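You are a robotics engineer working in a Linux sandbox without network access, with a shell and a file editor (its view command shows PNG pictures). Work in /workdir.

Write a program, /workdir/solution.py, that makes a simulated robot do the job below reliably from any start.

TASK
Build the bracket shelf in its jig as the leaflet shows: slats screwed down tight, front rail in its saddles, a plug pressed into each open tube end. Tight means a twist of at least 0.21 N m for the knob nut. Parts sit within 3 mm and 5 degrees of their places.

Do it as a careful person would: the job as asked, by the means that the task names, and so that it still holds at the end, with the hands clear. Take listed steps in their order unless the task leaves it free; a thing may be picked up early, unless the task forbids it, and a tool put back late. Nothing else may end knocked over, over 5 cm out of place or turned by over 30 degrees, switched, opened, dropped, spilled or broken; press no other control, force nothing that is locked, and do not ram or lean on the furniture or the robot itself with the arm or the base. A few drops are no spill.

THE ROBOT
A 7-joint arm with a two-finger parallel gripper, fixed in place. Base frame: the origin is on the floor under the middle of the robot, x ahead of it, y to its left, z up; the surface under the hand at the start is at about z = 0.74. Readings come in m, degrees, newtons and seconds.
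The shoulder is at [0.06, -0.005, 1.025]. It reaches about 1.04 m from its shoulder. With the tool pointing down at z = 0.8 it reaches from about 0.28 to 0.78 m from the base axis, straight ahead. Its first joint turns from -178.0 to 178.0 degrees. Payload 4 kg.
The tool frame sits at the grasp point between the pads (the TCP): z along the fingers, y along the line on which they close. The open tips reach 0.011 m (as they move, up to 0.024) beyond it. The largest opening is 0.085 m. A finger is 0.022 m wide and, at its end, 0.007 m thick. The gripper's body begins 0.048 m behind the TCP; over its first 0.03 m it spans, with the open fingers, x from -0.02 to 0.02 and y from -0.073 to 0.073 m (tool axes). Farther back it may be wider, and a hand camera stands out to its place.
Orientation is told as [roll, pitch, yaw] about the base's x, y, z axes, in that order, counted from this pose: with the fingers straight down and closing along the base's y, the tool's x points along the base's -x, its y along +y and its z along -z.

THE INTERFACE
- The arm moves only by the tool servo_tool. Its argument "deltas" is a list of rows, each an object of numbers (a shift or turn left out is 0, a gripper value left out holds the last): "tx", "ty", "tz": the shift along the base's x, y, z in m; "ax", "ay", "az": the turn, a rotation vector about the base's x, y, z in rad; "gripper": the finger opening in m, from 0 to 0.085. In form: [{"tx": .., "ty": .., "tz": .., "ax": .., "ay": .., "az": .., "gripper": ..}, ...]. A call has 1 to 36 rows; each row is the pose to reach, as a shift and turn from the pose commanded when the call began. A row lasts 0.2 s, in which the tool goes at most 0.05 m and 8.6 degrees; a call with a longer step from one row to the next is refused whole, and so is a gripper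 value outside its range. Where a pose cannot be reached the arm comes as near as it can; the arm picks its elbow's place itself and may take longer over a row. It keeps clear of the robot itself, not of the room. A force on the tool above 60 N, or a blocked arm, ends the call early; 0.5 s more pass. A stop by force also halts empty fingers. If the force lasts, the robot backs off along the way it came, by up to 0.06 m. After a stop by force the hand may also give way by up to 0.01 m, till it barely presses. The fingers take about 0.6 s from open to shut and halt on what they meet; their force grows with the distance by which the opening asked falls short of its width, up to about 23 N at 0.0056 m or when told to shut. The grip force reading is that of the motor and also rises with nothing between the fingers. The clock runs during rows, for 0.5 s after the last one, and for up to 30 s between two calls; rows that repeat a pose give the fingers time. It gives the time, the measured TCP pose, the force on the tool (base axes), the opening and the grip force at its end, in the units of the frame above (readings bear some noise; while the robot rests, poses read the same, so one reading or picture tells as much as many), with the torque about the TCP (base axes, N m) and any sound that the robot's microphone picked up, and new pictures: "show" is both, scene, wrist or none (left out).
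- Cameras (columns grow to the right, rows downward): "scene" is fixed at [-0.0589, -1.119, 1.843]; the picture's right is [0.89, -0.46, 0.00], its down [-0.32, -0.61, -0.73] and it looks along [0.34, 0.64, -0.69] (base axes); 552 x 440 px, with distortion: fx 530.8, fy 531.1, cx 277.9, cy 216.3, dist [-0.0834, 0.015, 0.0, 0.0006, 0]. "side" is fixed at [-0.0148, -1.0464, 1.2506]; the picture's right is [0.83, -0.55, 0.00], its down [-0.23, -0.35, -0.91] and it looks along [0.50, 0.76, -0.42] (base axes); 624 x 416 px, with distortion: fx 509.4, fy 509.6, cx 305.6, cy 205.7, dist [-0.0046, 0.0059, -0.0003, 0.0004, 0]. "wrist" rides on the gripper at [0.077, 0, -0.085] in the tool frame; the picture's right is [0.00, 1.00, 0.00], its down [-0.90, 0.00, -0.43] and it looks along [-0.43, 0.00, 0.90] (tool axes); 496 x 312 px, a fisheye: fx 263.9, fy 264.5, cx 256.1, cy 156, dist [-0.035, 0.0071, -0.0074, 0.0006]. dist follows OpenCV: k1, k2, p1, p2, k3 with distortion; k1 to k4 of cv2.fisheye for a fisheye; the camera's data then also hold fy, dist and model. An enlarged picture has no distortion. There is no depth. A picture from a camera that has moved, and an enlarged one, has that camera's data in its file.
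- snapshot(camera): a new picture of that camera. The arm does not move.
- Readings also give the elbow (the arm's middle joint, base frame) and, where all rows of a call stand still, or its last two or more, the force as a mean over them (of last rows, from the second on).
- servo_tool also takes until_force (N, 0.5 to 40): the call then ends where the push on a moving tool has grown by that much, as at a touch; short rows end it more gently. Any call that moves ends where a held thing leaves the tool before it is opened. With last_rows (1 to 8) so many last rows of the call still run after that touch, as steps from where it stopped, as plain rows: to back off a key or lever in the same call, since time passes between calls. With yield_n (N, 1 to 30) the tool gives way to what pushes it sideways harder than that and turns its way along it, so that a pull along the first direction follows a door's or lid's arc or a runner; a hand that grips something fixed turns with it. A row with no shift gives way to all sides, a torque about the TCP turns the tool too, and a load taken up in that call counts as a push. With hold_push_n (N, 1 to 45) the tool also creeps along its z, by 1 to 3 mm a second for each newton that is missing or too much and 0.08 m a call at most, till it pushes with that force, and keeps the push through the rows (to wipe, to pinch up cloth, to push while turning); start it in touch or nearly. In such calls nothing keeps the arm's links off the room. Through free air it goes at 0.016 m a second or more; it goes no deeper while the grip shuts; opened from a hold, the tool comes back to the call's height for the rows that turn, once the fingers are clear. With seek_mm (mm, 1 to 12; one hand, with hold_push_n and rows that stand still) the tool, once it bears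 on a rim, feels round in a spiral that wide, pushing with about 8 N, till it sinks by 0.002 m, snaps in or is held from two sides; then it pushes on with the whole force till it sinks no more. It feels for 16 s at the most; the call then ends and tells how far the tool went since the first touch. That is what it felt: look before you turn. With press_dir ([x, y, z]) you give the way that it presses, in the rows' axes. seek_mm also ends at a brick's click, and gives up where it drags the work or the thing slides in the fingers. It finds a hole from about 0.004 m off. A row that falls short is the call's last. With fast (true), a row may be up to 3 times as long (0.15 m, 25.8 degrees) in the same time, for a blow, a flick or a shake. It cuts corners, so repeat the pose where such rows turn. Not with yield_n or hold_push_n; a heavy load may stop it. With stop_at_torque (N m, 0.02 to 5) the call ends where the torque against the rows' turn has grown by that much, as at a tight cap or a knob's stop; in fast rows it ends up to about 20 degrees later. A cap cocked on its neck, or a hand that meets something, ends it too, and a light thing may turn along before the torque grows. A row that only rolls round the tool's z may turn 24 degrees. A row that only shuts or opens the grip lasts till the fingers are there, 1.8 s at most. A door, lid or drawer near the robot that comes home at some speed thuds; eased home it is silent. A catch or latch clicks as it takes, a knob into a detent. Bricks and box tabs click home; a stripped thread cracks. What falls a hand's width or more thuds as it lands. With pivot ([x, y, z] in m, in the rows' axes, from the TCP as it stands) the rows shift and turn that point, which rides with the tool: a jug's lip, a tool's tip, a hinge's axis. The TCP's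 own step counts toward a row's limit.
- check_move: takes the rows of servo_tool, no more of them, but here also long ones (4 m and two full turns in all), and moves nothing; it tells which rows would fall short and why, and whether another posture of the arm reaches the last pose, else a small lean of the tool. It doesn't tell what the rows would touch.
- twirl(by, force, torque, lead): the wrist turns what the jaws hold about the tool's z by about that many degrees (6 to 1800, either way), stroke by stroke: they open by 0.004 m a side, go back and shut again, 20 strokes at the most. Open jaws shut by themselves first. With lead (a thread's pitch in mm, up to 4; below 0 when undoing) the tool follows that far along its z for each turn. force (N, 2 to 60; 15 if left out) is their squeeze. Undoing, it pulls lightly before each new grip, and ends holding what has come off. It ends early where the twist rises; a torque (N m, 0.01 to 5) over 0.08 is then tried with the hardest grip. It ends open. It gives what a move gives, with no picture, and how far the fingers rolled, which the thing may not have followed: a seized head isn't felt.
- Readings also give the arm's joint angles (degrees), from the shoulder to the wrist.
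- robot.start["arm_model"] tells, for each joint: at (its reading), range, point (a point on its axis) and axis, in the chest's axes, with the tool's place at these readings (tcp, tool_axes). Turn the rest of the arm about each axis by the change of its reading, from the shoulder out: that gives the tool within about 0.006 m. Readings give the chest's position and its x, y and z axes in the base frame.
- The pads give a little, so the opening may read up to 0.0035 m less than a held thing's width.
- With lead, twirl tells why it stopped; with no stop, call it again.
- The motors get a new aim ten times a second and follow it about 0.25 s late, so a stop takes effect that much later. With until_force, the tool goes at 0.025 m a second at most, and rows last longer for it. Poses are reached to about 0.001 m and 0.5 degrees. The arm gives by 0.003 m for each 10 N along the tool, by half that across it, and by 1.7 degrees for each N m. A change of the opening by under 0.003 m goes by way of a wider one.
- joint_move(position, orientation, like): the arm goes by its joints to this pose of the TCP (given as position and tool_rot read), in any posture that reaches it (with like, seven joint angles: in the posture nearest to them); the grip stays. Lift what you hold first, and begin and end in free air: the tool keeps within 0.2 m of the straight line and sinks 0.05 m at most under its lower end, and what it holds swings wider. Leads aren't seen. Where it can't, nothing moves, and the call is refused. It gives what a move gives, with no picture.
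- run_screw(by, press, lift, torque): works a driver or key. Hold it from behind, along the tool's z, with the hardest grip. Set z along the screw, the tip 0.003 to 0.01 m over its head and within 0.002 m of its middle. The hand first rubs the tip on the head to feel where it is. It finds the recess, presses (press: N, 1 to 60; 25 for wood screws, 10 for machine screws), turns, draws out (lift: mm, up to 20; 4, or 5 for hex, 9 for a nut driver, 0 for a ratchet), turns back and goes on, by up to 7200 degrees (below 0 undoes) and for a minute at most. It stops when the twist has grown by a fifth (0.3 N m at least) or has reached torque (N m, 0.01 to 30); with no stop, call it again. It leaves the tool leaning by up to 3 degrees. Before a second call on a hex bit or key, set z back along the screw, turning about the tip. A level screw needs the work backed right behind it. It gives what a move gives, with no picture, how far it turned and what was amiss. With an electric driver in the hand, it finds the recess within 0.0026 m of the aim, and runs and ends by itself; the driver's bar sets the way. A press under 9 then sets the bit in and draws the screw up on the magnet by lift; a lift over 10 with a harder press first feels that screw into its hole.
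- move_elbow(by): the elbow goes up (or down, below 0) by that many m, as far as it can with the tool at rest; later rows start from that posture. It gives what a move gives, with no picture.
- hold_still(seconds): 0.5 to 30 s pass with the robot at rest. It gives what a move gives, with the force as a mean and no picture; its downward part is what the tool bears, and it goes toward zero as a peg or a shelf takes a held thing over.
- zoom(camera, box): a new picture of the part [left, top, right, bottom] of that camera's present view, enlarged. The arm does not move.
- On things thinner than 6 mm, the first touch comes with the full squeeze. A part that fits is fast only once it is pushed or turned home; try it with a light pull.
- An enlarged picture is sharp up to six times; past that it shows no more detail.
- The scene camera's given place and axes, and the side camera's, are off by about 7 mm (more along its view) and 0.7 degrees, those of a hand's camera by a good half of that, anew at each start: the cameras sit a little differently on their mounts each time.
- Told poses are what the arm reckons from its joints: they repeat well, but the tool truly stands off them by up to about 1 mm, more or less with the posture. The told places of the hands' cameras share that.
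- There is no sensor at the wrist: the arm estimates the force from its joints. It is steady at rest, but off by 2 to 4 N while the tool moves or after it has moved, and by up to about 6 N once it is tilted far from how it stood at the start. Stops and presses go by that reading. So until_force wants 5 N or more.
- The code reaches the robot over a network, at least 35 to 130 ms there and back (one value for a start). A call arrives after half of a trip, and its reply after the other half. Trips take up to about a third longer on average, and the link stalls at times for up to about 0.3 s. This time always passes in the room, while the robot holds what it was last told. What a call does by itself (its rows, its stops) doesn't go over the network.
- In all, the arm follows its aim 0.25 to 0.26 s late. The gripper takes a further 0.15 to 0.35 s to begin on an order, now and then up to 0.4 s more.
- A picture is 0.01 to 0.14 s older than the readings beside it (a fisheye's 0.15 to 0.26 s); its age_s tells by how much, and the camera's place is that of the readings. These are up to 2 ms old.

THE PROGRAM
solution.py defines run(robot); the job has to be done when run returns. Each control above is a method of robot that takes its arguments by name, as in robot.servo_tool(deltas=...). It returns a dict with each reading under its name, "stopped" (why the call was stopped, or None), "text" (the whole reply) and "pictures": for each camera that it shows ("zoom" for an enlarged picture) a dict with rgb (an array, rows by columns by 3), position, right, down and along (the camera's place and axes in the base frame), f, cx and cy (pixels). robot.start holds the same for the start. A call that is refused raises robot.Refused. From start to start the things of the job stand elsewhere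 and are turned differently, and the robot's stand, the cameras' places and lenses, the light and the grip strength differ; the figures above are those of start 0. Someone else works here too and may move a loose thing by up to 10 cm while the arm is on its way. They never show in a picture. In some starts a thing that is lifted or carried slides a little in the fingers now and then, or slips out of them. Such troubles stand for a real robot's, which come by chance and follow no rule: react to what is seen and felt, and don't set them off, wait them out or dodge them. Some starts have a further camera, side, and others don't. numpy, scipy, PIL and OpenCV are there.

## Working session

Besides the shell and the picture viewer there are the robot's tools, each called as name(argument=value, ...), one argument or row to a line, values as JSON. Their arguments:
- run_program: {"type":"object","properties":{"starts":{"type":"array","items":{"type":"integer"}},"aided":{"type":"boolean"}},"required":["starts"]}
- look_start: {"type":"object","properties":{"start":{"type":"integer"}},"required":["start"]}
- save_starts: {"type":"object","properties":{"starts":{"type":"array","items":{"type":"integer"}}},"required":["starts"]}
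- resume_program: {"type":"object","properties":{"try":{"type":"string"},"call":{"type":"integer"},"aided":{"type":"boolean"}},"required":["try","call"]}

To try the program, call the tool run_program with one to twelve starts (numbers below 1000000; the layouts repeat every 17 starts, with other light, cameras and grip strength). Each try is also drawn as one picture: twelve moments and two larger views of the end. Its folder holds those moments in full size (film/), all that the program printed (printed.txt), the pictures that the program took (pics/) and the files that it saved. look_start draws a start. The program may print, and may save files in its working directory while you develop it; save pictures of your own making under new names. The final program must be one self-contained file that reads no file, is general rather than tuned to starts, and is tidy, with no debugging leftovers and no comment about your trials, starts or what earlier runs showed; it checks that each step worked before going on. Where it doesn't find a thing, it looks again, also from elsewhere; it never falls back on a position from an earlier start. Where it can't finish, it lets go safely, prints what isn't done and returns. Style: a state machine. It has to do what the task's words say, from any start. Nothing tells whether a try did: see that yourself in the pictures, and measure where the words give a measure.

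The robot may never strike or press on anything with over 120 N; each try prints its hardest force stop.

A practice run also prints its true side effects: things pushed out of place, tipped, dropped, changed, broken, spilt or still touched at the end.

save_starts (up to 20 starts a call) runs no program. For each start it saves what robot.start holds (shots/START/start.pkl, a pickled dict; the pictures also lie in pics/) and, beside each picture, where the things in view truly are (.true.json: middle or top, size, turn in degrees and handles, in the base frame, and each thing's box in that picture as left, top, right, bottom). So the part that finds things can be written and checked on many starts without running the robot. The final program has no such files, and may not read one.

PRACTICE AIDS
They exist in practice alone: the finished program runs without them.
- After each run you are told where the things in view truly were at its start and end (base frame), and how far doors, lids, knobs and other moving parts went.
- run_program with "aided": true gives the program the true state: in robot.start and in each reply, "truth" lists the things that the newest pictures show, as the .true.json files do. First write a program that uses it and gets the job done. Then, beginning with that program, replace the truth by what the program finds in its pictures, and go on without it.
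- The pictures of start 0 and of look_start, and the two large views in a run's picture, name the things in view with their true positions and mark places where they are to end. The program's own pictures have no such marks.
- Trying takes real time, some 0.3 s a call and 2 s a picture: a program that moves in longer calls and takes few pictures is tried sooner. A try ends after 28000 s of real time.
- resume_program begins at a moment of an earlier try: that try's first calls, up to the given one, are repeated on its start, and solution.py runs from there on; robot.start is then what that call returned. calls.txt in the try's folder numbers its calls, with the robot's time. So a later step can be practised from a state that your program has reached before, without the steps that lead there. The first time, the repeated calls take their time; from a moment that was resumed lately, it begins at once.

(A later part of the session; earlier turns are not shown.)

```bash
cd /workdir; cat src/h_steps.py src/i_machine.py
```

```text
# ---------------------------------------------------------------- the leaflet's steps

SIDES = {"left": 1, "right": -1}


class Step:
    """Brings one part to its seat, which is given in the jig's frame."""

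    kind = grip = None
    base = None     # the step whose part this one may push out of place

    def __init__(self, hand, name, seat):
        self.hand, self.arm, self.bench = hand, hand.arm, hand.bench
        self.name, self.local_seat = name, seat
        self.part, self.tries = None, 0
        self.caught = self.done = False     # a part that has caught must not be pulled at

    @property
    def seat(self):
        return self.bench.jig.place @ self.local_seat

    @property
    def seats(self):
        """The places at which the part sits right."""
        return spun(self.seat, self.kind.symmetry)

    def at_seat(self, place):
        return apart(place, self.seat)[0] < 0.016

    def away(self, place):
        """The direction in which a part comes away from a place."""
        return self.seat[:3, 2] if self.at_seat(place) else UP

    def preference(self, part):
        """Of the loose parts, the one for which this is least is taken."""
        return norm(part.middle - self.bench.jig.middle)

    def reopen(self):
        self.done, self.part.loose = False, True

    def fetch(self):
        """Takes the part; tells whether it lies so that this can be done."""
        return self.hand.pick(self.part, self.grip, self.seats, self.away(self.part.place))

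    def fit(self):
        """Brings the held part to its seat."""
        raise NotImplementedError

    def secure(self):
        """Makes the seated part fast, where that is a job of its own."""

    def glance(self):
        """Views of the seat from where the hand has let go."""
        return [self.arm.look(apply(self.seat, (1.5 if self.kind.small else 1) * self.kind.shape.corners))]

    def offset(self, views, slides=(0,)):
        """How far from its seat the views show the part, along the jig's axes; infinite if they do not show it.

        The part is sought slid by each of some distances along its x.
        """
        part, jig = self.part, self.bench.jig.place
        seated = Thing(part.shape, min(self.seats, key=lambda seat: apart(seat, part.place)[1]))
        fits = [fit_edges(views, part.shape, seated.place @ shift(x=slide), (2, 2, 1, 1, 1, 30 if self.kind is KNOBS else 1), (5, 3, 1.5, 1),
                          things=self.bench.things(part), axes=pose(seated.middle, jig[:3, :3])) for slide in slides]
        place, agreement, _ = max(fits, key=lambda result: result[1])
        return (Thing(part.shape, place).middle - seated.middle) @ jig[:3, :3] if agreement > 0.4 else np.full(3, np.inf)

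    def check(self):
        """Tells whether the part is seen where it belongs: at a glance, or else from other sides."""
        part = self.part
        if norm(self.offset(self.glance())) > 0.003 and norm(self.offset(self.bench.close_ups(part))) > 0.003:
            return False
        part.place = min(self.seats, key=lambda seat: apart(seat, part.place)[1])
        return True

    def locate(self, view, shape, place, height_doubt=0.7):
        """Where a shape near the seat is as the hand now sees it."""
        found, agreement, _ = fit_edges([view], shape, place, (2, 2, height_doubt, 0, 0, 0), (4, 3, 1.5, 0.7),
                                        things=[self.arm.held, *(part for part in self.bench.parts if part.kind is SLATS)],
                                        axes=self.bench.jig.place)
        if agreement < 0.35:
            raise Setback(f"the place for the {self.kind.name} is not where it should be")
        return found

    def set_down(self, seat, above):
        """Lowers the held part into its seat, and feels for the way in if it stops short."""
        arm = self.arm
        if self.hand.lower(seat, above, 8) > 0.004:
            arm.follow([arm.aim] * 10, hold_push_n=10, seek_mm=3)
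            if arm.short_of(seat @ arm.grasp, -UP) > 0.004:
                raise Setback(f"the {self.kind.name} did not go down into its place")
            arm.feel(seat @ arm.grasp, 8, step=0.002)
        self.hand.release(back=0.08)


class SetBracket(Step):
    kind, grip = BRACKETS, BRACKET_BY_TOP
    twin = None     # the step of the other bracket

    def preference(self, part):
        return super().preference(part) - part.upright

    def fetch(self):
        face, own_side = self.part.place[2, 1], np.sign(self.local_seat[1, 3])
        flat = abs(face) > 0.7
        if flat and self.twin.done and face * own_side < 0:
            # The fork that this bracket needs is taken, so the seated bracket changes sides first.
            self.twin.reopen()
            self.part = self.twin.part
            return super().fetch()
        if self.part.upright and super().fetch():
            return True
        return self.stand_up(np.sign(face) if flat else own_side, flat) and super().fetch()

    def stand_up(self, side, flat):
        """Stands the bracket across the jig's fork on that side, to be taken from above."""
        arm, hand, bench = self.arm, self.hand, self.bench
        rest = bench.jig.place @ shift(-0.171, side * 0.11, 0.198) @ turn("z", side * 12) @ turn("y", 5) @ shift(0.12, 0, -0.175)
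        balls, others = hand_balls(BRACKET_BY_SIDE.opening), bench.things(self.part)

        def clear(tool):
            return slant(tool) < 95 and bench.planner.hand_gap([tool, tool @ shift(z=-0.05)], balls, others).min() > 0.004

        grips = [BRACKET_BY_SIDE] if flat else [grip.suiting(rest, clear) for grip in ANYHOW[BRACKETS]]
        if not any(hand.pick(self.part, grip, [rest]) for grip in grips):
            return False
        bench.go([raised(rest @ arm.grasp, 0.06), rest @ arm.grasp])
        hand.check_grasp(arm.look())
        goal = rest @ arm.grasp
        arm.line(raised(goal, 0.012))
        arm.feel(raised(goal, -0.009), 10)
        if abs(arm.short_of(goal, -UP)) > 0.005:
            raise Setback("the bracket did not come down in the fork")
        hand.release()
        arm.line(raised(arm.aim, 0.1))
        return True

    def fit(self):
        arm, seat = self.arm, self.seat
        hover = seat @ shift(-0.025, 0, 0.05) @ arm.grasp
        if apart(arm.aim, hover)[0] < 0.1:
            arm.line(hover)
        else:
            self.bench.go([hover, seat @ arm.grasp])
        self.hand.check_grasp(arm.look())
        leaning = shift(x=-0.0015) @ about((0, 0, 0.1875), turn("y", -2.5)) @ arm.grasp
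        arm.line(seat @ shift(-0.015, 0, 0.034) @ arm.grasp)
        arm.settle(raised(seat @ leaning, 0.034))
        if not arm.feel(raised(seat @ leaning, 0.016), 15):
            arm.feel(raised(seat @ arm.grasp, -0.002), 15)
        if arm.short_of(seat @ arm.grasp, -UP) > 0.003:
            raise Setback("the bracket's foot did not go into its socket")
        self.hand.release(back=0.09)


class PressPlug(Step):
    """Presses a plug into an end of a tube that the jig backs."""

    kind = PLUGS

    def __init__(self, hand, name, tube, end):
        super().__init__(hand, name, max(spun(tube.local_seat @ end, 4), key=lambda seat: seat[2, 0]))
        self.base, self.level = tube, self.local_seat[2, 0] > 0.5
        self.grip = PLUG_BY_SIDE if self.level else PLUG_BY_TOP

    @property
    def snapped(self):
        """Whether the plug was heard to snap in, and not to pop out again."""
        return self.arm.heard.rfind("snap") > self.arm.heard.rfind("pop")

    def preference(self, part):
        return norm(part.middle[:2]) + (part.upright == self.level)

    def fetch(self):
        hand, part = self.hand, self.part
        if not self.level:
            return super().fetch() or hand.pick(part, PLUG_ASLANT, self.seats)
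        if part.upright and hand.pick(part, PLUG_ASLANT):
            hand.put_down()
        return hand.pick(part, self.grip, [self.seat], self.away(part.place))

    def fit(self):
        arm, tube = self.arm, self.base
        seat = self.hand.carry([self.seat], (0.045, 0, -0.012)) if self.level else self.hand.carry(self.seats, (-0.025, 0, -0.03))
        view = arm.look(np.vstack([apply(place, PLUG.corners) for place in (seat, arm.aim @ inv(arm.grasp))]))
        self.hand.check_grasp(view)
        mouth = self.locate(view, tube.kind.shape, tube.seat, 0.2 if self.level else 0.7) @ inv(tube.seat) @ seat

        def tool(out, up=0.0):
            return raised(mouth @ shift(z=out) @ arm.grasp, up)

        arm.heard = ""
        try:
            self.caught = self.insert(tool, -mouth[:3, 2])
        finally:
            self.caught |= self.snapped
            if self.caught:
                self.hand.hand_over()
        if not self.caught:
            raise Setback("the plug did not go into the tube")
        self.hand.release()

    def insert(self, tool, way):
        """Tells whether the plug went into the tube; tool gives the tool's pose with the plug so far out and so far up."""
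        arm = self.arm
        arm.line(tool(0.028))
        arm.settle(tool(0.018))
        arm.feel(tool(-0.001), 6, step=0.003)
        if arm.short_of(tool(0), way) > 0.004:
            arm.follow([arm.aim] * 10, hold_push_n=12, seek_mm=3, press_dir=way.tolist())
        if arm.short_of(tool(0), way) > 0.005:
            return False
        arm.follow([pose(0.005 * way) @ arm.tool] * 2)
        arm.follow([pose(0.0005 * way) @ arm.tool])
        return True

    def secure(self):
        for _ in range(3):
            if not self.snapped:
                self.push_home()
        if not self.snapped:
            self.caught = False
            raise Setback("the plug did not snap in")

    def push_home(self):
        """Pushes on the plug's cap with the shut fingers."""
        arm, grasp = self.arm, self.grip.grasps[0][1]
        ways = [[seat @ shift(z=out) @ grasp for out in (0.028, 0.003)] for seat in ([self.seat] if self.level else self.seats)]
        way = min(ways, key=self.bench.cost)
        arm.open_to(0)
        self.bench.go(way)
        arm.feel(way[-1], 9, step=0.003)
        arm.line(way[0])
        arm.open_to(self.grip.opening)
        arm.line(arm.aim @ shift(z=-0.03))


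class PressRailPlug(PressPlug):
    """The rail slides in its saddles before a plug snaps, so the plug is first put in loosely and then pinched home."""

    def insert(self, tool, way):
        """The stem comes down the rim until it slips into the mouth; it is in if it can then bear down on the rail."""
        arm = self.arm
        arm.line(tool(0.028, 0.003))
        arm.settle(tool(0.0165, 0.0033))
        arm.follow(between(arm.aim, tool(0.009, -0.001), 0.001, 1) + between(tool(0.009), tool(-0.006), 0.003, 1) + [tool(-0.006)] * 2)
        unloaded = arm.reading["mean force"][2]
        arm.follow([tool(-0.006, -0.003)] + [tool(-0.006, -0.005)] * 3)
        loaded = arm.reading["mean force"][2]
        arm.follow([tool(-0.006), tool(-0.004), tool(-0.004)])
        return loaded - unloaded > 4

    def secure(self):
        super().secure()
        self.base.secure()

    def push_home(self):
        """One fingertip holds the rail by its top while the other closes on the cap."""
        arm = self.arm
        self.base.secure()
        self.hand.reach([self.seat], PLUG_AGAINST_TUBE)
        arm.open_to(0.028)
        self.hand.release()


class LaySlat(Step):
    kind, grip = SLATS, SLAT_BY_EDGES

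    def fit(self):
        arm = self.arm
        seat = self.hand.carry(self.seats, (0, -0.05, -0.05))
        self.hand.check_grasp(arm.look())
        stud = seat @ shift(x=0.11)
        view = arm.look(apply(stud, [(0, 0, 0), (0, 0, 0.028), (0, 0.05, 0.065), (0, 0.08, 0.065)]))
        self.hand.check_grasp(view)
        self.set_down(self.locate(view, STUD, stud) @ shift(x=-0.11), 0.032)


class ScrewKnob(Step):
    kind, grip = KNOBS, KNOB_BY_HEAD
    TORQUE = 0.32

    @property
    def seats(self):
        return spun(self.seat, 8)

    def fit(self):
        arm = self.arm
        seat = self.hand.carry(self.seats, (-0.025, 0, -0.03))
        view = arm.look(np.vstack([apply(seat, [(0, 0, 0), (0, 0, 0.013)]), apply(arm.aim @ inv(arm.grasp), 1.4 * KNOB.corners)]))
        self.hand.check_grasp(view)
        seat = raised(self.locate(view, STUD, raised(seat, -0.015)), 0.015)
        arm.line(raised(seat @ arm.grasp, 0.022))
        if self.hand.lower(seat, 0.016, 6) > 0.009:
            arm.follow([arm.aim] * 6, hold_push_n=8, seek_mm=3)
        if arm.short_of(seat @ arm.grasp, -UP) > 0.009:
            raise Setback("the knob did not go over its stud")
        self.hand.hand_over()
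        self.caught = True

    def secure(self):
        arm = self.arm
        if not arm.shut:
            self.hand.reach([raised(seat, self.part.place[2, 3] - seat[2, 3]) for seat in self.seats], self.grip)
        for _ in range(6):
            reason = arm.call("twirl", by=1800, lead=1.0, torque=self.TORQUE)["stopped"]
            arm.aim = arm.tool
            if reason:
                break
        self.hand.release(back=0.04)
        if "torque asked for" not in (reason or ""):
            raise Setback(f"the knob did not come tight: {reason}")
        self.part.place = self.seat


class LayRail(Step):
    kind, grip = RAILS, RAIL_BY_MIDDLE

    def fit(self):
        self.set_down(self.hand.carry(self.seats, (0, 0, -0.05)), 0.018)

    def secure(self):
        """Slides the rail along in its saddles until it lies midway."""
        arm = self.arm
        for _ in range(3):
            across, along, above = self.offset(self.glance())
            if abs(along) < 0.0012 or np.hypot(across, above) > 0.004:
                break
            self.hand.reach(self.seats, self.grip)
            arm.open_to(0)
            arm.line(pose(-along * self.bench.jig.place[:3, 1]) @ raised(arm.aim, MM), step=0.002, rest=1)
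            self.hand.release()

    def glance(self):
        """Views of both ends from above the middle."""
        tools = [viewpoint(self.seat, 0.25, yaw, lean) for yaw in (90, -90) for lean in (0, 10, -10)]
        if min(apart(self.arm.aim, tool)[0] for tool in tools) > 0.003:
            self.bench.look_from(tools)
        return [self.arm.look(apply(self.seat @ end, 2 * PLUG.corners)) for end in RAIL_ENDS]

    def offset(self, views):
        """Counted from where the same views show the brackets."""
        brackets = [part for part in self.bench.parts if part.kind is BRACKETS]
        seen = [fit_edges(views, BRACKET, part.place, (2, 2, 0.2, 0, 0, 0), (4, 2, 1), things=self.bench.things(part))[0] for part in brackets]
        drift = np.mean([place[:3, 3] - part.place[:3, 3] for place, part in zip(seen, brackets)], axis=0)
        return super().offset(views, np.arange(-0.016, 0.017, 0.004)) - drift @ self.bench.jig.place[:3, :3]


def leaflet(hand):
    """The steps in the leaflet's order."""
    brackets = {side: SetBracket(hand, f"{side} bracket", shift(0, sign * 0.11, 0.012)) for side, sign in SIDES.items()}
    brackets["left"].twin, brackets["right"].twin = brackets["right"], brackets["left"]
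    rows = dict(zip(("back", "front"), STUDS_X))
    rail = LayRail(hand, "front rail", shift(SADDLE_X, 0, 0.212) @ turn("z", 90))
    return [
        *brackets.values(),
        *(PressPlug(hand, f"plug in the {side} {name}", bracket, end)
          for name, end in (("upright", UPRIGHT_END), ("arm", ARM_END)) for side, bracket in brackets.items()),
        *(LaySlat(hand, f"{row} slat", shift(x, 0, 0.212) @ turn("z", 90)) for row, x in rows.items()),
        *(ScrewKnob(hand, f"{row} {side} knob nut", shift(x, sign * 0.11, 0.227)) for row, x in rows.items() for side, sign in SIDES.items()),
        rail,
        *(PressRailPlug(hand, f"plug in the rail's {side} end", rail, end) for side, end in zip(SIDES, RAIL_ENDS)),
    ]


# ---------------------------------------------------------------- the state machine

State = enum.Enum("State", "ORIENT PREPARE CHOOSE FETCH REARRANGE FIT SECURE CHECK RECOVER SEARCH INSPECT FINISH END")


class Job:
    """Each state is a method that gives the next state; a setback leads to RECOVER."""

    TRIES = 10      # for each step

    def __init__(self, robot):
        self.arm = Arm(robot)
        self.bench = Bench(self.arm)
        self.finder = Finder(self.bench)
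        self.hand = Hand(self.finder)
        self.steps = leaflet(self.hand)
        self.step, self.oriented = self.steps[0], False

    def run(self, state=State.ORIENT):
        while state is not State.END:
            try:
                state = getattr(self, state.name.lower())()
            except Setback as setback:
                print(f"{self.step.name}: {setback}")
                state = self.try_again(State.RECOVER if self.oriented else State.ORIENT)

    def try_again(self, state):
        self.step.tries += 1
        return state if self.step.tries < self.TRIES else State.FINISH

    def orient(self):
        """Finds the jig and everything on the bench; each new try looks from elsewhere."""
        arm, tries = self.arm, self.step.tries
        cameras = sorted(arm.robot.start["pictures"])
        camera = cameras[tries % len(cameras)]
        if tries:
            arm.line(shift(y=0.12 * (-1) ** tries) @ arm.aim)
        self.finder.spot_jig(arm.call("snapshot", camera=camera)["pictures"][camera])
        self.finder.survey()
        self.oriented = True
        return State.SEARCH if any(map(self.bench.missing, LAID_OUT)) else State.PREPARE

    def prepare(self):
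        """Moves the small parts that the rest of the shelf would hang over."""
        bench, hand = self.bench, self.hand
        shelf = [Thing(step.kind.shape, step.seat) for step in self.steps if not step.done and not step.kind.small]
        for part in bench.loose(KNOBS) + bench.loose(PLUGS):
            above = part.middle + np.arange(0, 0.25, 0.01)[:, None] * UP
            if any(thing.distance(above).min() < 0.06 and thing.middle[2] > part.middle[2] + 0.05 for thing in shelf):
                if hand.pick(part, HANDY[part.kind]):
                    hand.put_down(*shelf)
                else:
                    hand.make_way(part, *shelf)
        return State.CHOOSE

    def choose(self):
        """Takes the first step that is not done, and a part for it."""
        self.step = step = next((step for step in self.steps if not step.done), self.steps[-1])
        if step.done:
            return State.INSPECT
        parts = self.bench.loose(step.kind)
        if not parts:
            raise Setback(f"no {step.kind.name} is in sight")
        step.part = min(parts, key=lambda part: (not step.at_seat(part.place), step.preference(part)))
        step.caught &= step.at_seat(step.part.place)
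        return State.SECURE if step.caught else State.FETCH

    def fetch(self):
        return State.FIT if self.step.fetch() else State.REARRANGE

    def rearrange(self):
        """Makes way for a part that cannot be taken as it lies."""
        if not self.hand.make_way(self.step.part):
            raise Setback(f"the {self.step.kind.name} cannot be reached")
        return self.try_again(State.CHOOSE)

    def fit(self):
        self.step.fit()
        return State.SECURE

    def secure(self):
        self.step.secure()
        return State.CHECK

    def check(self):
        step = self.step
        if not step.check():
            raise Setback(f"the {step.kind.name} is not seen at its place")
        step.done, step.part.loose = True, False
        return State.CHOOSE

    def recover(self):
        self.free_hand()
        return State.SEARCH

    def search(self):
        """Brings what is known of the bench up to date."""
        base = self.step.base
        if base and base.done:
            base.secure()
            if not base.check():
                base.reopen()
        self.finder.search()
        return State.PREPARE

    def inspect(self):
        """Looks whether the rail, which nothing holds down, has stayed in its saddles."""
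        if not self.step.base.check():
            raise Setback("the rail has left its saddles")
        return State.FINISH

    def finish(self):
        """Leaves the hand empty and clear of the work, and says what is not done."""
        arm = self.arm
        with contextlib.suppress(Setback):
            if self.oriented:
                self.free_hand()
        with contextlib.suppress(Setback):
            if arm.held:
                arm.feel(raised(arm.aim, -0.4), 6)
                self.hand.release()
        for step in self.steps:
            if not step.done:
                print(f"not done: {step.name}")
        return State.END

    def free_hand(self):
        arm = self.arm
        self.hand.clear(self.step.away(arm.tool @ inv(arm.grasp)) if arm.held else UP)


def run(robot):
    Job(robot).run()
```

```bash
cd /workdir; cat src/d_vision.py src/e_motion.py
```

```text
# ---------------------------------------------------------------- seeing

OPPONENTS = np.array([[1 / 3, 1 / 3, 1 / 3], [1.5, -1.5, 0], [0, 1.5, -1.5]], np.float32)
BRIGHTER, WARMER, LESS_RED = np.array([1, 0, 0.0]), np.array([0, 0.7, 0.7]), np.array([0.3, -0.9, 0.3])


class View:
    """A picture with the place of its camera, and the hand that shows in it."""

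    def __init__(self, picture, camera, hand=None):
        self.picture, self.camera, self.hand = picture, camera, hand
        self.rgb = cv2.GaussianBlur(picture["rgb"].astype(np.float32), (0, 0), 0.7)
        self.colours = self.rgb @ OPPONENTS.T
        self.focal = np.array([picture["f"], picture.get("fy", picture["f"])])

    def pixels(self, points, camera=None):
        local = apply(inv(self.camera if camera is None else camera), points)
        flat = local[..., :2] / np.maximum(local[..., 2:], 1e-3)
        radius = np.maximum(norm(flat, axis=-1, keepdims=True), 1e-9)
        if self.picture.get("model") == "fisheye":
            angle = np.minimum(np.arctan(radius), 1.3)
            flat = flat / radius * angle * np.polyval([*self.picture["dist"][::-1], 1], angle ** 2)
        elif "dist" in self.picture:
            flat = flat * np.polyval([*self.picture["dist"][1::-1], 1], np.minimum(radius, 1) ** 2)
        return flat * self.focal + [self.picture["cx"], self.picture["cy"]]

    def shows(self, points, things=()):
        """Whether points are in the picture and not behind the hand or one of the things."""
        pixels = self.pixels(points)
        shown = (pixels > 3).all(axis=1) & (pixels < np.array(self.rgb.shape[1::-1]) - 4).all(axis=1)
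        for thing in filter(None, (self.hand, *things)):
            shown[shown] = ~thing.hides(points[shown], self.camera[:3, 3])
        return shown

    def silhouette(self, things, spacing=0.04, margin=0):
        """The pixels that the things cover, with a margin."""
        mask = np.zeros(self.rgb.shape[:2], np.uint8)
        for thing in things:
            for piece in thing.shape.pieces(spacing):
                pixels = np.clip(self.pixels(apply(thing.place, piece)), -9999, 9999)
                cv2.fillConvexPoly(mask, cv2.convexHull((16 * pixels).astype(np.int32)), 1, shift=4)
        return cv2.dilate(mask, np.ones((2 * margin + 1,) * 2)) > 0

    @staticmethod
    def sample(image, pixels):
        return cv2.remap(image, pixels.astype(np.float32), None, cv2.INTER_LINEAR, borderMode=cv2.BORDER_REPLICATE)

    def edges_near(self, pixels, normals, reach, tones):
        """How far along its normal each pixel's best edge lies, and how strong that is.

        A tone is the change of colour expected across the edge; with a zero tone any change counts.
        """
        steps = np.arange(-int(reach) - 2, int(reach) + 2.1, 0.5)
        line = pixels[:, None] + steps[:, None] * normals[:, None]
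        along = normals[:, None, ::-1] * [-1, 1]
        profile = np.mean([self.sample(self.colours, line + k * along) for k in range(-2, 3)], axis=0)
        change, steps = profile[:, 2:] - profile[:, :-2], steps[1:-1]
        slope = np.where(tones.any(axis=1)[:, None], np.einsum("nsc,nc->ns", change, tones), norm(change, axis=2))
        middle = slope[:, 1:-1]
        peaks = np.where((middle >= slope[:, 2:]) & (middle > slope[:, :-2]), np.maximum(middle, 0), 0)
        best = (peaks * np.exp(-0.5 * (steps[1:-1] / reach) ** 2)).argmax(axis=1)
        rows = np.arange(len(pixels))
        before, peak, after = slope[rows, best], slope[rows, best + 1], slope[rows, best + 2]
        fraction = np.clip(0.25 * (before - after) / np.minimum(before - 2 * peak + after, -1e-6), -0.25, 0.25)
        return steps[best + 1] + fraction, peaks[rows, best]


class Match:
    """The edges of a shape at a place, paired with the edges found near them in one view."""

    def __init__(self, view, shape, place, reach, tone, things):
        eye = apply(inv(place), view.camera[:3, 3])
        edges = shape.edges
        point, n1, n2, radius, hole = edges[:, :3], edges[:, 3:6], edges[:, 6:9], edges[:, 9:10], edges[:, 10] > 0
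        way = (eye - point) / norm(eye - point, axis=1)[:, None]
        face1, face2 = (n1 * way).sum(axis=1)[:, None], (n2 * way).sum(axis=1)[:, None]
        outline = ((face1 > 0) != (face2 > 0))[:, 0]
        normal = np.where(outline[:, None], n1 * np.abs(face2) + n2 * np.abs(face1), n1 + n2)
        normal /= norm(normal, axis=1)[:, None]
        contour = point + radius * (normal - n1 - n2)
        seen = np.where(hole, face1[:, 0] > 0.2, np.maximum(face1, face2)[:, 0] > 0)
        seen[seen] = ~shape.hides((point + 0.3 * MM * (n1 + n2))[seen], eye)
        seen[seen] = view.shows(apply(place, contour[seen]), things)

        self.view, self.points, self.count = view, contour[seen], int(seen.sum())
        if not self.count:
            return
        n1, n2, hole, outline = n1[seen], n2[seen], hole[seen], outline[seen]
        pixels = view.pixels(apply(place, self.points))
        along = view.pixels(apply(place, self.points + MM * np.cross(n1, n2))) - pixels
        outward = view.pixels(apply(place, self.points + MM * np.where(hole[:, None], n2, normal[seen]))) - pixels
        self.normals = along[:, ::-1] * [-1, 1] / np.maximum(norm(along, axis=1), 1e-6)[:, None]
        self.normals *= np.where((self.normals * outward).sum(axis=1) < 0, -1, 1)[:, None]
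        self.scale = view.focal[0] / np.median(norm(eye - self.points, axis=1))
        tones = np.where(hole[:, None], -BRIGHTER, outline[:, None] * tone)
        offsets, strength = view.edges_near(pixels, self.normals, max(2.0, reach * self.scale), tones)
        self.found = pixels + offsets[:, None] * self.normals
        self.importance = np.where(hole, 2.0, np.where(outline, 1.0, 0.3))
        self.clear = np.clip((strength - 1.5) / 5, 0, 1)

    def misses(self, place, camera=None):
        return ((self.view.pixels(apply(place, self.points), camera) - self.found) * self.normals).sum(axis=1)

    def agreement(self, place):
        """For each edge sample, how clearly an edge is seen right there."""
        return self.clear * (np.abs(self.misses(place)) < 0.8 + 0.5 * MM * self.scale)


def fit_edges(views, shape, place, doubt, reaches, tone=np.zeros(3), things=(), axes=None, mount_doubt=None):
    """Moves a shape from a guessed place onto its edges in the views.

    doubt is how far the guess may be off along and about the given axes or its own (mm, degrees);
    reaches are how far (mm) edges are sought, round by round. With mount_doubt the cameras are also
    corrected, all alike. Gives the place, the share of edges that agree, and that correction.
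    """
    spread = np.r_[doubt, np.zeros(6) if mount_doubt is None else mount_doubt] * np.tile(np.repeat([MM, np.pi / 180], 3), 2)
    free = np.flatnonzero(spread)
    told, axes = [view.camera for view in views], place if axes is None else axes

    def unpack(values):
        motion = np.zeros(12)
        motion[free] = values * spread[free]
        return axes @ screw(motion[:6]) @ inv(axes) @ place, screw(motion[6:])

    def misses(values):
        moved, mount = unpack(values)
        return np.concatenate([match.misses(moved, camera @ mount) for match, camera in matches])

    values = np.zeros(len(free))
    for reach in reaches:
        moved, mount = unpack(values)
        for view, camera in zip(views, told):
            view.camera = camera @ mount
        matches = [(Match(view, shape, moved, reach * MM, tone, things), camera) for view, camera in zip(views, told)]
        matches = [pair for pair in matches if pair[0].count > 10]
        if not matches:
            return place, 0.0, np.eye(4)
        importance, clear, scale = (np.concatenate([np.broadcast_to(getattr(match, name), match.count) for match, _ in matches])
                                    for name in ("importance", "clear", "scale"))
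        softness = np.maximum(0.6, reach * MM * scale / 4)
        slope = np.array([misses(values + 0.01 * step) - misses(values) for step in np.eye(len(free))]).reshape(len(free), len(clear)).T / 0.01
        for _ in range(6):
            miss = misses(values)
            weight = 0.1 * importance * clear / (softness ** 2 + miss ** 2)
            values = values - np.linalg.solve(slope.T * weight @ slope + np.eye(len(free)), slope.T @ (weight * miss) + values)
    moved, mount = unpack(values)
    for view, camera in zip(views, told):
        view.camera = camera @ mount
    return moved, importance @ np.concatenate([match.agreement(moved) for match, _ in matches]) / importance.sum(), mount


def slid_along(views, shape, place, tone=np.zeros(3), things=()):
    """Long edges fit wherever a shape lies along them; gives the place along them that is clearly best borne out, or else the given one."""
    def borne_out(trial):
        matches = [Match(view, shape, trial, 2 * MM, tone, things) for view in views]
        return sum(match.importance @ (match.agreement(trial) - 0.3) for match in matches if match.count)

    lengthwise = np.eye(3)[np.ptp(shape.corners, axis=0) > 0.1]
    trials = [place @ pose(slide * axis) for axis in lengthwise for slide in np.arange(-0.1, 0.101, 0.004)]
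    return max([place, *trials], key=lambda trial: borne_out(trial) + 10 * (trial is place))


def ramp(values, low, high):
    """-1 at low and +1 at high."""
    return np.clip(2 * (values - low) / (high - low) - 1, -1, 1)


def tints(rgb):
    """Brightness, redness and yellowness on log scales."""
    logs = np.log(rgb + 8)
    return np.stack([logs.mean(axis=-1), logs[..., 0] - logs[..., 1], logs[..., 1] - logs[..., 2]], axis=-1)


class Plan:
    """Views laid together into a map of tints, seen from above, at a height over a frame's floor."""

    def __init__(self, views, frame, area, height, cell, things=()):
        self.frame, self.cell = frame, cell
        self.xs, self.ys = np.arange(area[0], area[1], cell), np.arange(area[2], area[3], cell)
        points = apply(frame, np.stack(np.meshgrid(self.xs, self.ys, height, indexing="ij"), axis=-1).reshape(-1, 3))
        size = len(self.xs), len(self.ys)
        total, weights = np.zeros((*size, 3)), np.zeros((*size, 1))
        for view in views:
            weight = view.shows(points, things) / (norm(points[:, :2] - view.camera[:2, 3], axis=1) + 0.1) ** 6
            total += weight.reshape(weights.shape) * tints(view.sample(view.rgb, view.pixels(points).reshape(*size, 2)))
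            weights += weight.reshape(weights.shape)
        self.seen, self.tints = weights[..., 0] > 0, total / np.maximum(weights, 1e-9)

    def search(self, cue, shape, rest, turns, band=0.006):
        """The likeliest places of a shape that lies as rest says, with their scores, best first.

        cue tells from a tint how much it is the shape's (-1 to 1). A score is near 1 where the
        shape's footprint is filled with that tint and the tint ends there.
        """
        corners = apply(rest, shape.corners)
        size = int((norm(corners[:, :2], axis=1).max() + 2 * band) / self.cell) + 1
        steps, levels = np.arange(-size, size + 1) * self.cell, np.linspace(*np.percentile(corners[:, 2], [0, 100]), 7)
        distance = shape.distance(apply(inv(rest), np.stack(np.meshgrid(steps, steps, levels, indexing="ij"), axis=-1))).min(axis=2)
        inside, outside = distance <= 1e-6, (distance > band) & (distance < 2 * band)
        kernel = (0.6 * inside / inside.sum() - 0.4 * outside / outside.sum()).astype(np.float32)
        evidence = (self.seen * cue(self.tints)).astype(np.float32)
        scores, angles = np.full(evidence.shape, -np.inf), np.zeros(evidence.shape)
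        for angle in turns:
            turned = cv2.warpAffine(kernel, cv2.getRotationMatrix2D((size, size), float(angle), 1), kernel.shape)
            score = cv2.filter2D(evidence, -1, turned, borderType=cv2.BORDER_CONSTANT)
            angles[score > scores], scores = angle, np.maximum(scores, score)
        peaks = np.argwhere((scores >= cv2.dilate(scores, np.ones((9, 9)))) & (scores > 0.2))
        found = [(scores[i, j], self.frame @ shift(self.xs[i], self.ys[j]) @ turn("z", angles[i, j]) @ rest) for i, j in peaks]
        return sorted(found, key=lambda pair: -pair[0])[:40]


def cover(view, evidence, shape, place):
    """Slides and turns a shape on its plane until its silhouette takes in the most evidence; gives that sum and the place."""
    def taken_in(trial):
        return evidence[view.silhouette([Thing(shape, trial)], spacing=1)].sum()

    best, middle = (taken_in(place), place), shape.corners.mean(axis=0)
    for size in np.repeat([4, 2, 1, 0.5], 3):
        steps = [screw(size * np.array([4 * MM * x, 4 * MM * y, 0, 0, 0, 0.025 * spin]))
                 for x, y, spin in itertools.product((-1, 0, 1), repeat=3)]
        best = max(((taken_in(trial), trial) for trial in (best[1] @ about(middle, step) for step in steps)),
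                   key=lambda pair: pair[0])
    return best


def support(views, evidences, points, things):
    """How well the views' evidence (for or against, pixel by pixel) bears out that a part is at each of some points."""
    found = np.array([map_coordinates(evidence, view.pixels(points).T[::-1], order=1) for view, evidence in zip(views, evidences)])
    likely = (found > 0).sum(axis=0) >= min(2, len(views) - 1)
    for view, row in zip(views, found):
        row[likely] *= view.shows(points[likely], things)
    inside = np.zeros(len(points))
    for thing in things:
        inside[likely] += thing.distance(points[likely]) < -2 * MM
    return np.where(likely, found.sum(axis=0) / (np.abs(found).sum(axis=0) + 1) - 0.3 * inside, np.clip(found.min(axis=0), -0.3, 0))


class Hull:
    """A block of space, with the support for a part being at each point of it."""

    def __init__(self, views, evidences, frame, low, high, cell, things):
        self.frame, self.low, self.cell = frame, np.asarray(low), cell
        self.grid = np.stack(np.meshgrid(*map(np.arange, low, high, [cell] * 3), indexing="ij"), axis=-1)
        slabs = np.array_split(apply(frame, self.grid.reshape(-1, 3)), 10)
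        self.values = np.concatenate([support(views, evidences, slab, things) for slab in slabs]).reshape(self.grid.shape[:3])
        self.random = np.random.default_rng(0)

    def clear(self, thing):
        """Takes the space round a thing out of the search."""
        self.values[thing.distance(apply(self.frame, self.grid)) < 0.012] = -0.3

    def scores(self, core, middles, turns):
        cells = (core @ turns.transpose(0, 2, 1) + middles[:, None] - self.low) / self.cell
        return map_coordinates(self.values, cells.reshape(-1, 3).T, order=1, cval=-1).reshape(len(middles), -1).mean(axis=1)

    def score(self, core, place):
        """The mean support for the core points of a shape at a place."""
        local = inv(self.frame) @ place
        return self.scores(core, local[None, :3, 3], local[None, :3, :3])[0]

    def search(self, core, count, trials=1500):
        """So many differing places, however turned, at which the core points are best supported; with their scores, best first."""
        centre, random = core.mean(axis=0), self.random
        core = core - centre
        size = norm(core, axis=1).max()
        levers = [norm(np.delete(core, axis, 1), axis=1).max() for axis in range(3)]
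        seeds = self.grid.reshape(-1, 3)[np.argsort(self.values, axis=None)[-trials:]]
        turns = Rotation.random(trials, random_state=random).as_matrix()
        middles, scores = seeds - 0.8 * np.einsum("nij,nj->ni", turns, random.choice(core, trials)), np.full(trials, -np.inf)
        for number, reach in enumerate(np.geomspace(0.4 * size, 0.25 * self.cell, 90)):
            if number % 15 == 14:
                kept = np.resize(np.argsort(-scores)[:len(scores) // 2], int(0.75 * len(scores)))
                middles, turns, scores = middles[kept], turns[kept], scores[kept]
            moves = random.normal(0, reach, (len(scores), 6)) * (random.random((len(scores), 6)) < 0.4)
            pivots = random.choice(core, len(scores))
            tried_turns = turns @ Rotation.from_rotvec(moves[:, 3:] / levers).as_matrix()
            tried_middles = middles + np.einsum("nij,nj->ni", turns, moves[:, :3] + pivots) - np.einsum("nij,nj->ni", tried_turns, pivots)
            tried = self.scores(core, tried_middles, tried_turns)
            better = tried > scores
            middles[better], turns[better], scores[better] = tried_middles[better], tried_turns[better], tried[better]
        found = []
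        for index in np.argsort(-scores):
            place = self.frame @ pose(middles[index], turns[index]) @ pose(-centre)
            if len(found) < count and all(apart(place, other)[1] > 10 for _, other in found):
                found.append((scores[index], place))
        return found


# ---------------------------------------------------------------- moving

class Arm:
    """The robot's controls in terms of poses; keeps track of the pose commanded and of what is held."""

    def __init__(self, robot):
        self.robot, self.planner = robot, Planner(robot.start)
        self.reading = robot.start
        self.aim = self.tool
        self.held = self.grasp = None       # the thing in the fingers, and the tool's pose in its frame
        self.lens, self.mount_error = robot.start["pictures"]["wrist"], np.eye(4)
        self.camera_offsets, self.heard, self.shut = [], "", False

    @property
    def tool(self):
        turned = Rotation.from_euler("xyz", self.reading["tool_rot"], degrees=True).as_matrix()
        return pose(self.reading["position"], turned) @ LEVEL_READING

    @property
    def joints(self):
        return np.array(self.reading["joint angles"])

    @property
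    def opening(self):
        return self.reading["gripper_width"]

    def balls(self, opening=None):
        """The balls that fill the hand and what it holds."""
        balls = hand_balls(self.opening if opening is None else opening)
        if self.held is None:
            return balls
        load = apply(inv(self.grasp), self.held.shape.points(0.025))
        return np.vstack([balls, np.c_[load, np.zeros(len(load))]])

    def call(self, control, **arguments):
        try:
            reply = getattr(self.robot, control)(**arguments)
        except self.robot.Refused as refusal:
            raise Refusal(f"{control} was refused: {refusal}") from None
        if "position" in reply:
            self.reading = reply
        self.heard += " ".join(line for line in reply["text"].splitlines() if line.startswith("heard"))
        if self.held and (self.opening < 0.008 or "left the tool" in (reply.get("stopped") or "")):
            name, self.held, self.aim = self.held.kind.name, None, self.tool
            raise Setback(f"the {name} slipped out of the fingers")
        return reply

    def follow(self, poses, **options):
        """Sends poses as rows; tells whether the tool went all the way."""
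        opening = options.pop("opening", None)
        for first in range(0, len(poses), 36):
            part = poses[first:first + 36]
            rows = [dict(zip(("tx", "ty", "tz", "ax", "ay", "az"),
                             np.r_[tool[:3, 3] - self.aim[:3, 3], rotation_between(self.aim, tool)].tolist()))
                    for tool in part]
            if opening is not None:
                rows = [dict(row, gripper=float(opening)) for row in rows]
            reply = self.call("servo_tool", deltas=rows, **options)
            if reply["stopped"] or "short" in reply["text"]:
                self.aim = self.tool
                return False
            self.aim = part[-1]
        return True

    def line(self, goal, step=0.025, rest=0):
        """Goes straight to a pose through free air."""
        if not self.follow(between(self.aim, goal, step, 6) + [goal] * rest):
            raise Setback(f"a move ended early: {self.reading['stopped'] or 'out of reach'}")

    def settle(self, goal):
        """Goes to a pose and takes out what the arm falls short of it."""
        self.line(goal, step=0.01, rest=1)
        distance, angle = apart(self.tool, goal)
        if distance > MM or angle > 0.4:
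            self.aim = self.tool
            self.line(goal, rest=1)

    def feel(self, goal, force, step=0.005):
        """Goes straight towards a pose until it meets that force; tells whether it did."""
        return not self.follow(between(self.aim, goal, step, 3), until_force=force)

    def short_of(self, goal, way):
        """How far the tool stands before a pose, along a direction."""
        return (goal[:3, 3] - self.tool[:3, 3]) @ way

    def open_to(self, opening):
        self.shut = opening == 0
        self.follow([self.aim], opening=opening)

    def swing(self, tool, joints):
        """Goes by the joints to a pose and posture."""
        angles = Rotation.from_matrix((tool @ LEVEL_READING)[:3, :3]).as_euler("xyz", degrees=True)
        reply = self.call("joint_move", position=tool[:3, 3].tolist(), orientation=angles.tolist(), like=joints.tolist())
        self.aim = self.tool if reply["stopped"] else tool
        if reply["stopped"]:
            raise Setback(f"a journey ended early: {reply['stopped']}")

    def travel(self, goal, joints, things, risk):
        """Goes around the things to a pose and posture; tells whether there was a way."""
        for refusals in range(4):
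            routes = self.planner.routes(self.joints, joints, self.balls(), things, risk if self.held else None)
            route = next(itertools.islice(routes, refusals, None), None)
            if route is None:
                break
            legs = [leg for start, end in zip([self.joints, *route], route)
                    for leg in np.linspace(start, end, int(np.abs(end - start).max() / 75) + 2)[1:]]
            with contextlib.suppress(Refusal):
                for leg in legs:
                    self.swing(goal if leg is legs[-1] else self.planner.kinematics.forward(leg)[0][0], leg)
                return True
        return False

    def look(self, points=None):
        """A view from the hand: enlarged to take in some points, or else the whole picture."""
        self.follow([self.aim])
        if points is None:
            picture = self.call("snapshot", camera="wrist")["pictures"]["wrist"]
        else:
            whole = View(self.lens, self.tool @ MOUNT @ self.mount_error)
            pixels, size = whole.pixels(np.asarray(points)), np.array(whole.rgb.shape[1::-1])
            half = np.minimum(max(np.ptp(pixels, axis=0).max() / 2 + 8, 42), size / 2 - 1)
            middle = np.clip((pixels.min(axis=0) + pixels.max(axis=0)) / 2, half, size - half)
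            box = np.r_[middle - half, middle + half].round().astype(int).tolist()
            picture = self.call("zoom", camera="wrist", box=box)["pictures"]["zoom"]
        camera = camera_place(picture)
        self.camera_offsets.append(camera[:3, 3] - (self.tool @ MOUNT)[:3, 3])
        camera = pose(-np.median(self.camera_offsets, axis=0)) @ camera
        self.aim = camera @ inv(MOUNT)
        return View(picture, camera @ self.mount_error, Thing(hand_shape(self.opening + 2 * MM), self.aim))


def camera_place(picture):
    axes = np.array([picture["right"], picture["down"], picture["along"]]).T
    return pose(picture["position"], Rotation.from_matrix(axes).as_matrix())


def viewpoint(target, distance, yaw, lean=0.0):
    """The tool's pose that has the camera look at a point (in target's frame) from above, its top towards yaw."""
    return target @ turn("z", yaw) @ turn("y", lean) @ shift(z=distance) @ turn("z", -90) @ DOWN @ inv(MOUNT)
```

```bash
cd /workdir; cat dev/dbg.py dev/full.py dev/show.py dev/drop.py; python3 dev/show.py 3 1.0 046_start60:329,346,363,364,381
```

```text
import pickle, time
np.set_printoptions(precision=4, suppress=True, linewidth=170)
SHOTS = []
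LOG=open('log.txt','a',buffering=1)
def log(*a): print(*a,file=LOG)
def xyh(T): return np.r_[T[:3,3]*1000, heading(T)].round(2)
def six(T): return np.r_[T[:3,3]*1000, np.degrees(Rotation.from_matrix(T[:3,:3]).as_rotvec())].round(2)
def tail(r): return ' | '.join(l[:200] for l in r['text'].split('\n') if l.strip() and (':' not in l[:16] or any(k in l for k in ('stop','press','sound','heard'))) and not l.startswith('joints allow'))
_look = Arm.look
def _rec(self, *a, **k):
    v = _look(self, *a, **k)
    SHOTS.append(dict(name=f"{len(SHOTS)}", rgb=v.picture['rgb'], f=v.picture['f'], picture={k_:x for k_,x in v.picture.items()}, camera=v.camera.copy(), mount=self.mount_error.copy(), tool=self.aim.copy(), opening=self.opening, t=self.reading['t'], call=NCALL[0]))
    return v
Arm.look = _rec
_call = Arm.call
NCALL=[0]
VERBOSE=[True]
def _logged(self, control, **k):
    r = _call(self, control, **k); NCALL[0]+=1
    if VERBOSE[0] and 'position' in r:
        opts={a:b for a,b in k.items() if a not in('deltas','position','orientation','like')}
        log(f"  [{NCALL[0]}] {control[:5]} {len(k.get('deltas',[])) or ''} {opts or ''} t={r['t']} p={np.round(np.array(r['position'])*1000,1).tolist()} F={r['ft_force']} w={r['gripper_width']*1000:.1f}".replace(', ',' '), tail(r))
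    return r
Arm.call = _logged
def save(): pickle.dump(SHOTS, open('shots.pkl','wb'))
SCENE_CAMS={}
def peek(arm, name, pt, half=40, cam='side'):
    if cam not in SCENE_CAMS: SCENE_CAMS[cam]=arm.robot.snapshot(camera=cam)['pictures'][cam]; NCALL[0]+=1
    p=SCENE_CAMS[cam]; u=View(p,camera_place(p)).pixels(np.array([pt]))[0]
    u=np.clip(u,[half,half*0.7],np.array(p['rgb'].shape[1::-1])-[half,half*0.7])
    z=arm.robot.zoom(camera=cam,box=[int(u[0]-half),int(u[1]-half*0.7),int(u[0]+half),int(u[1]+half*0.7)])['pictures']['zoom']; NCALL[0]+=1
    SHOTS.append(dict(name=f"{len(SHOTS)}{name}", rgb=z['rgb'], f=z['f'], picture=z, camera=camera_place(z), call=NCALL[0]))
import io, base64, zlib
def _names():
    return {id(v):k for k,v in globals().items() if isinstance(v,(type,Shape,Kind,Grip)) or callable(v) and getattr(v,'__globals__',None) is globals()}
def snap(job,name):
    names=_names(); robot=job.arm.robot
    class P(pickle.Pickler):
        def persistent_id(s,o):
            return 'ROBOT' if o is robot else names.get(id(o))
    f=io.BytesIO(); job.arm.reading={k:v for k,v in job.arm.reading.items() if k!='pictures'}
    job.arm.lens=dict(job.arm.lens,rgb=job.arm.lens['rgb']*0); P(f).dump((job,NCALL[0]))
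    open(f'state_{name}.pkl','wb').write(f.getvalue()); log('STATE',name,'call',NCALL[0],'t',job.arm.reading['t'])
def restore(robot):
    class U(pickle.Unpickler):
        def persistent_load(s,k): return robot if k=='ROBOT' else globals()[k]
    jobs=[U(io.BytesIO(zlib.decompress(base64.b64decode(s)))).load() for s in STATE]
    job,NCALL[0]=min(jobs,key=lambda j:abs(j[0].arm.reading['t']-robot.start.get('t',0))+100*norm(np.array(j[0].arm.reading['position'])-robot.start.get('position',0)))
    return job
_fit=fit_edges
def fit_edges(views,shape,place,doubt,*a,**k):
    r=_fit(views,shape,place,doubt,*a,**k)
    if VERBOSE[0] and len(views)==1:
        ax=k.get('axes'); ax=place if ax is None else ax
        log('  fit',_names().get(id(shape)),six(inv(ax)@r[0]@inv(place)@ax),round(r[1],2))
        if SHOTS: SHOTS[-1].setdefault('fits',[]).append((_names().get(id(shape)),r[0],place))
    return r
_offset=Step.offset
def _j(self,views,*a):
    r=_offset(self,views,*a); log('  offset',self.name,(r*1000).round(1)); return r
Step.offset=_j
_share=Finder.colour_share
def _s(self,part,views):
    r=_share(self,part,views); log('  share',part.kind.name,len(views),round(r,2)); return r
Finder.colour_share=_s
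_ident=Finder.identify
def _i(self,part,*o):
    a=part.middle; n=len(SHOTS); r=_ident(self,part,*o); log('  IDENTIFY',part.kind.name,r,'from',(a*1000).round(),'to',(part.middle*1000).round(),'up',part.place[2,:3].round(2),'shots',n,len(SHOTS))
    for s in SHOTS[n:]: s.setdefault('fits',[]).append((_names().get(id(part.shape)),part.place,None))
    return r
Finder.identify=_i

_choose=Job.choose; _recover=Job.recover
NS=[0]
def _c(self):
    k=sum(s.done for s in self.steps); NS[0]+=1; snap(self,f'{k}c{NCALL[0]}'); save(); log('== next',k,'cpu',round(time.process_time()),'wall',round(time.time()-T0)); return _choose(self)
def _r(self):
    print('  (call',NCALL[0],'t',self.arm.reading['t'],')'); log('== RECOVER')
    snap(self,f'r{NCALL[0]}'); save()
    peek(self.arm,'s',self.bench.jig.middle,150,'scene')
    if STOP[0] or self.step.tries>MAXT[0]: return State.FINISH
    return _recover(self)
Job.choose=_c; Job.recover=_r
_pd=Hand.put_down
def _p(s,*a):
    p=s.arm.held; o=s.origin; J=inv(s.bench.jig.place); sl=slant(o@s.arm.grasp); _pd(s,*a)
    (log if p.kind is PLUGS and sl>45 else print)('  put',p.kind.name,xyh(J@o)[:3].round(),'->',xyh(J@p.place)[:3].round(),'slant',round(sl),'call',NCALL[0])
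Hand.put_down=_p
T0=time.time(); STOP=[False]; MAXT=[3]
def run(robot):
    try:
        if 'STATE' in globals(): restore(robot).run(State[BEGIN])
        else: Job(robot).run()
    finally:
        save(); print('end: calls',NCALL[0],'cpu',round(time.process_time()),'wall',round(time.time()-T0))
exec(open('/workdir/dev/lib.py').read())
# usage: show.py cols scale run:idx,idx ... (idx may be negative or a:b); suffix n for no overlay
cols=int(sys.argv[1]); scale=float(sys.argv[2]); ims=[]; names=[]
for a in sys.argv[3:]:
    run,sel=a.split(':',1); S=pickle.load(open(f'/workdir/runs/{run}/shots.pkl','rb')); V=load(run)
    for t in sel.split(','):
        plain=t.endswith('n'); t=t.rstrip('n')
        idx=range(len(S))[slice(*[int(x) if x else None for x in t.split(':')])] if ':' in t else [int(t)%len(S)]
        for i in idx:
            items=[] if plain else [(globals()[n],p) for n,p,_ in S[i].get('fits',[]) if n in globals()]
            ims.append(draw(V[i],items,scale)); names.append(f"{run[:3]}/{run.split('start')[1]} #{S[i]['name']} c{S[i]['call']}")
mont(ims,cols,names)

# practice only: let go of a part at a random point of its carry
RNG=np.random.default_rng(int(time.time()*1e6)%1000003)
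ODDS={'bracket':0.35,'plug':0.3,'slat':0.6,'knob':0.35,'rail':0.7}
DROPPED=set(); JOB=[None]
_travel=Arm.travel
def _t(self,goal,joints,things,risk):
    key=JOB[0].step.name
    if not self.held or key in DROPPED or RNG.random()>ODDS[self.held.kind.name]: return _travel(self,goal,joints,things,risk)
    route=next(self.planner.routes(self.joints,joints,self.balls(),things,risk),None)
    if route is None: return False
    path=np.vstack([np.linspace(a,b,int(np.abs(b-a).max())+2) for a,b in zip([self.joints,*route],route)])
    if len(path)<20: return _travel(self,goal,joints,things,risk)
    i=int(RNG.uniform(0.03,1)*(len(path)-8)); q=path[i]; tools=self.planner.kinematics.forward(path[i:i+9:2])[0]
    if not _travel(self,tools[0],q,things,risk): return False
    DROPPED.add(key); J=inv(JOB[0].bench.jig.place)
    print('DROP',self.held.kind.name,'for',key,'at',((J@tools[2])[:3,3]*1000).round(),'share',round(i/len(path),2),'call',NCALL[0])
    held=self.held; self.held=None
    self.follow([t for a,b in zip([self.aim,*tools[1:]],tools[1:]) for t in between(a,b,0.04,7)],opening=min(self.opening+0.03,0.085)); self.open_to(0); self.held=held
    self.follow([self.aim])
Arm.travel=_t
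_run=Job.run
def _jr(self,*a): JOB[0]=self; return _run(self,*a)
Job.run=_jr
def _r2(self):
    print('  (call',NCALL[0],'t',self.arm.reading['t'],')'); log('== RECOVER')
    snap(self,f'r{NCALL[0]}'); save()
    if self.step.tries>3:
        print('GIVE UP',self.step.name)
        if not self.step.kind.small: return State.FINISH
        self.free_hand(); self.step.done=True; k=self.step.kind; p=self.step.part
        if p in self.bench.parts: p.loose=False
        return State.CHOOSE
    r=_recover(self); peek(self.arm,'s',self.bench.jig.middle,200,'scene'); return r
Job.recover=_r2
_hunt=Finder.hunt
def _h(self,kind,views):
    old=list(self.bench.parts); _hunt(self,kind,views); J=inv(self.bench.jig.place)
    print('  hunt',kind.name,[((J@pose(p.middle))[:3,3]*1000).round().tolist()+(J@p.place)[2,:3].round(1).tolist() for p in self.bench.parts if p not in old])
Finder.hunt=_h
_drag=Hand.drag
def _d(s,p):
    a=p.middle; r=_drag(s,p); print('  drag',p.kind.name,r,((p.middle-a)*1000).round(),'slant',round(slant(s.arm.aim)),'call',NCALL[0]); return r
Hand.drag=_d
```

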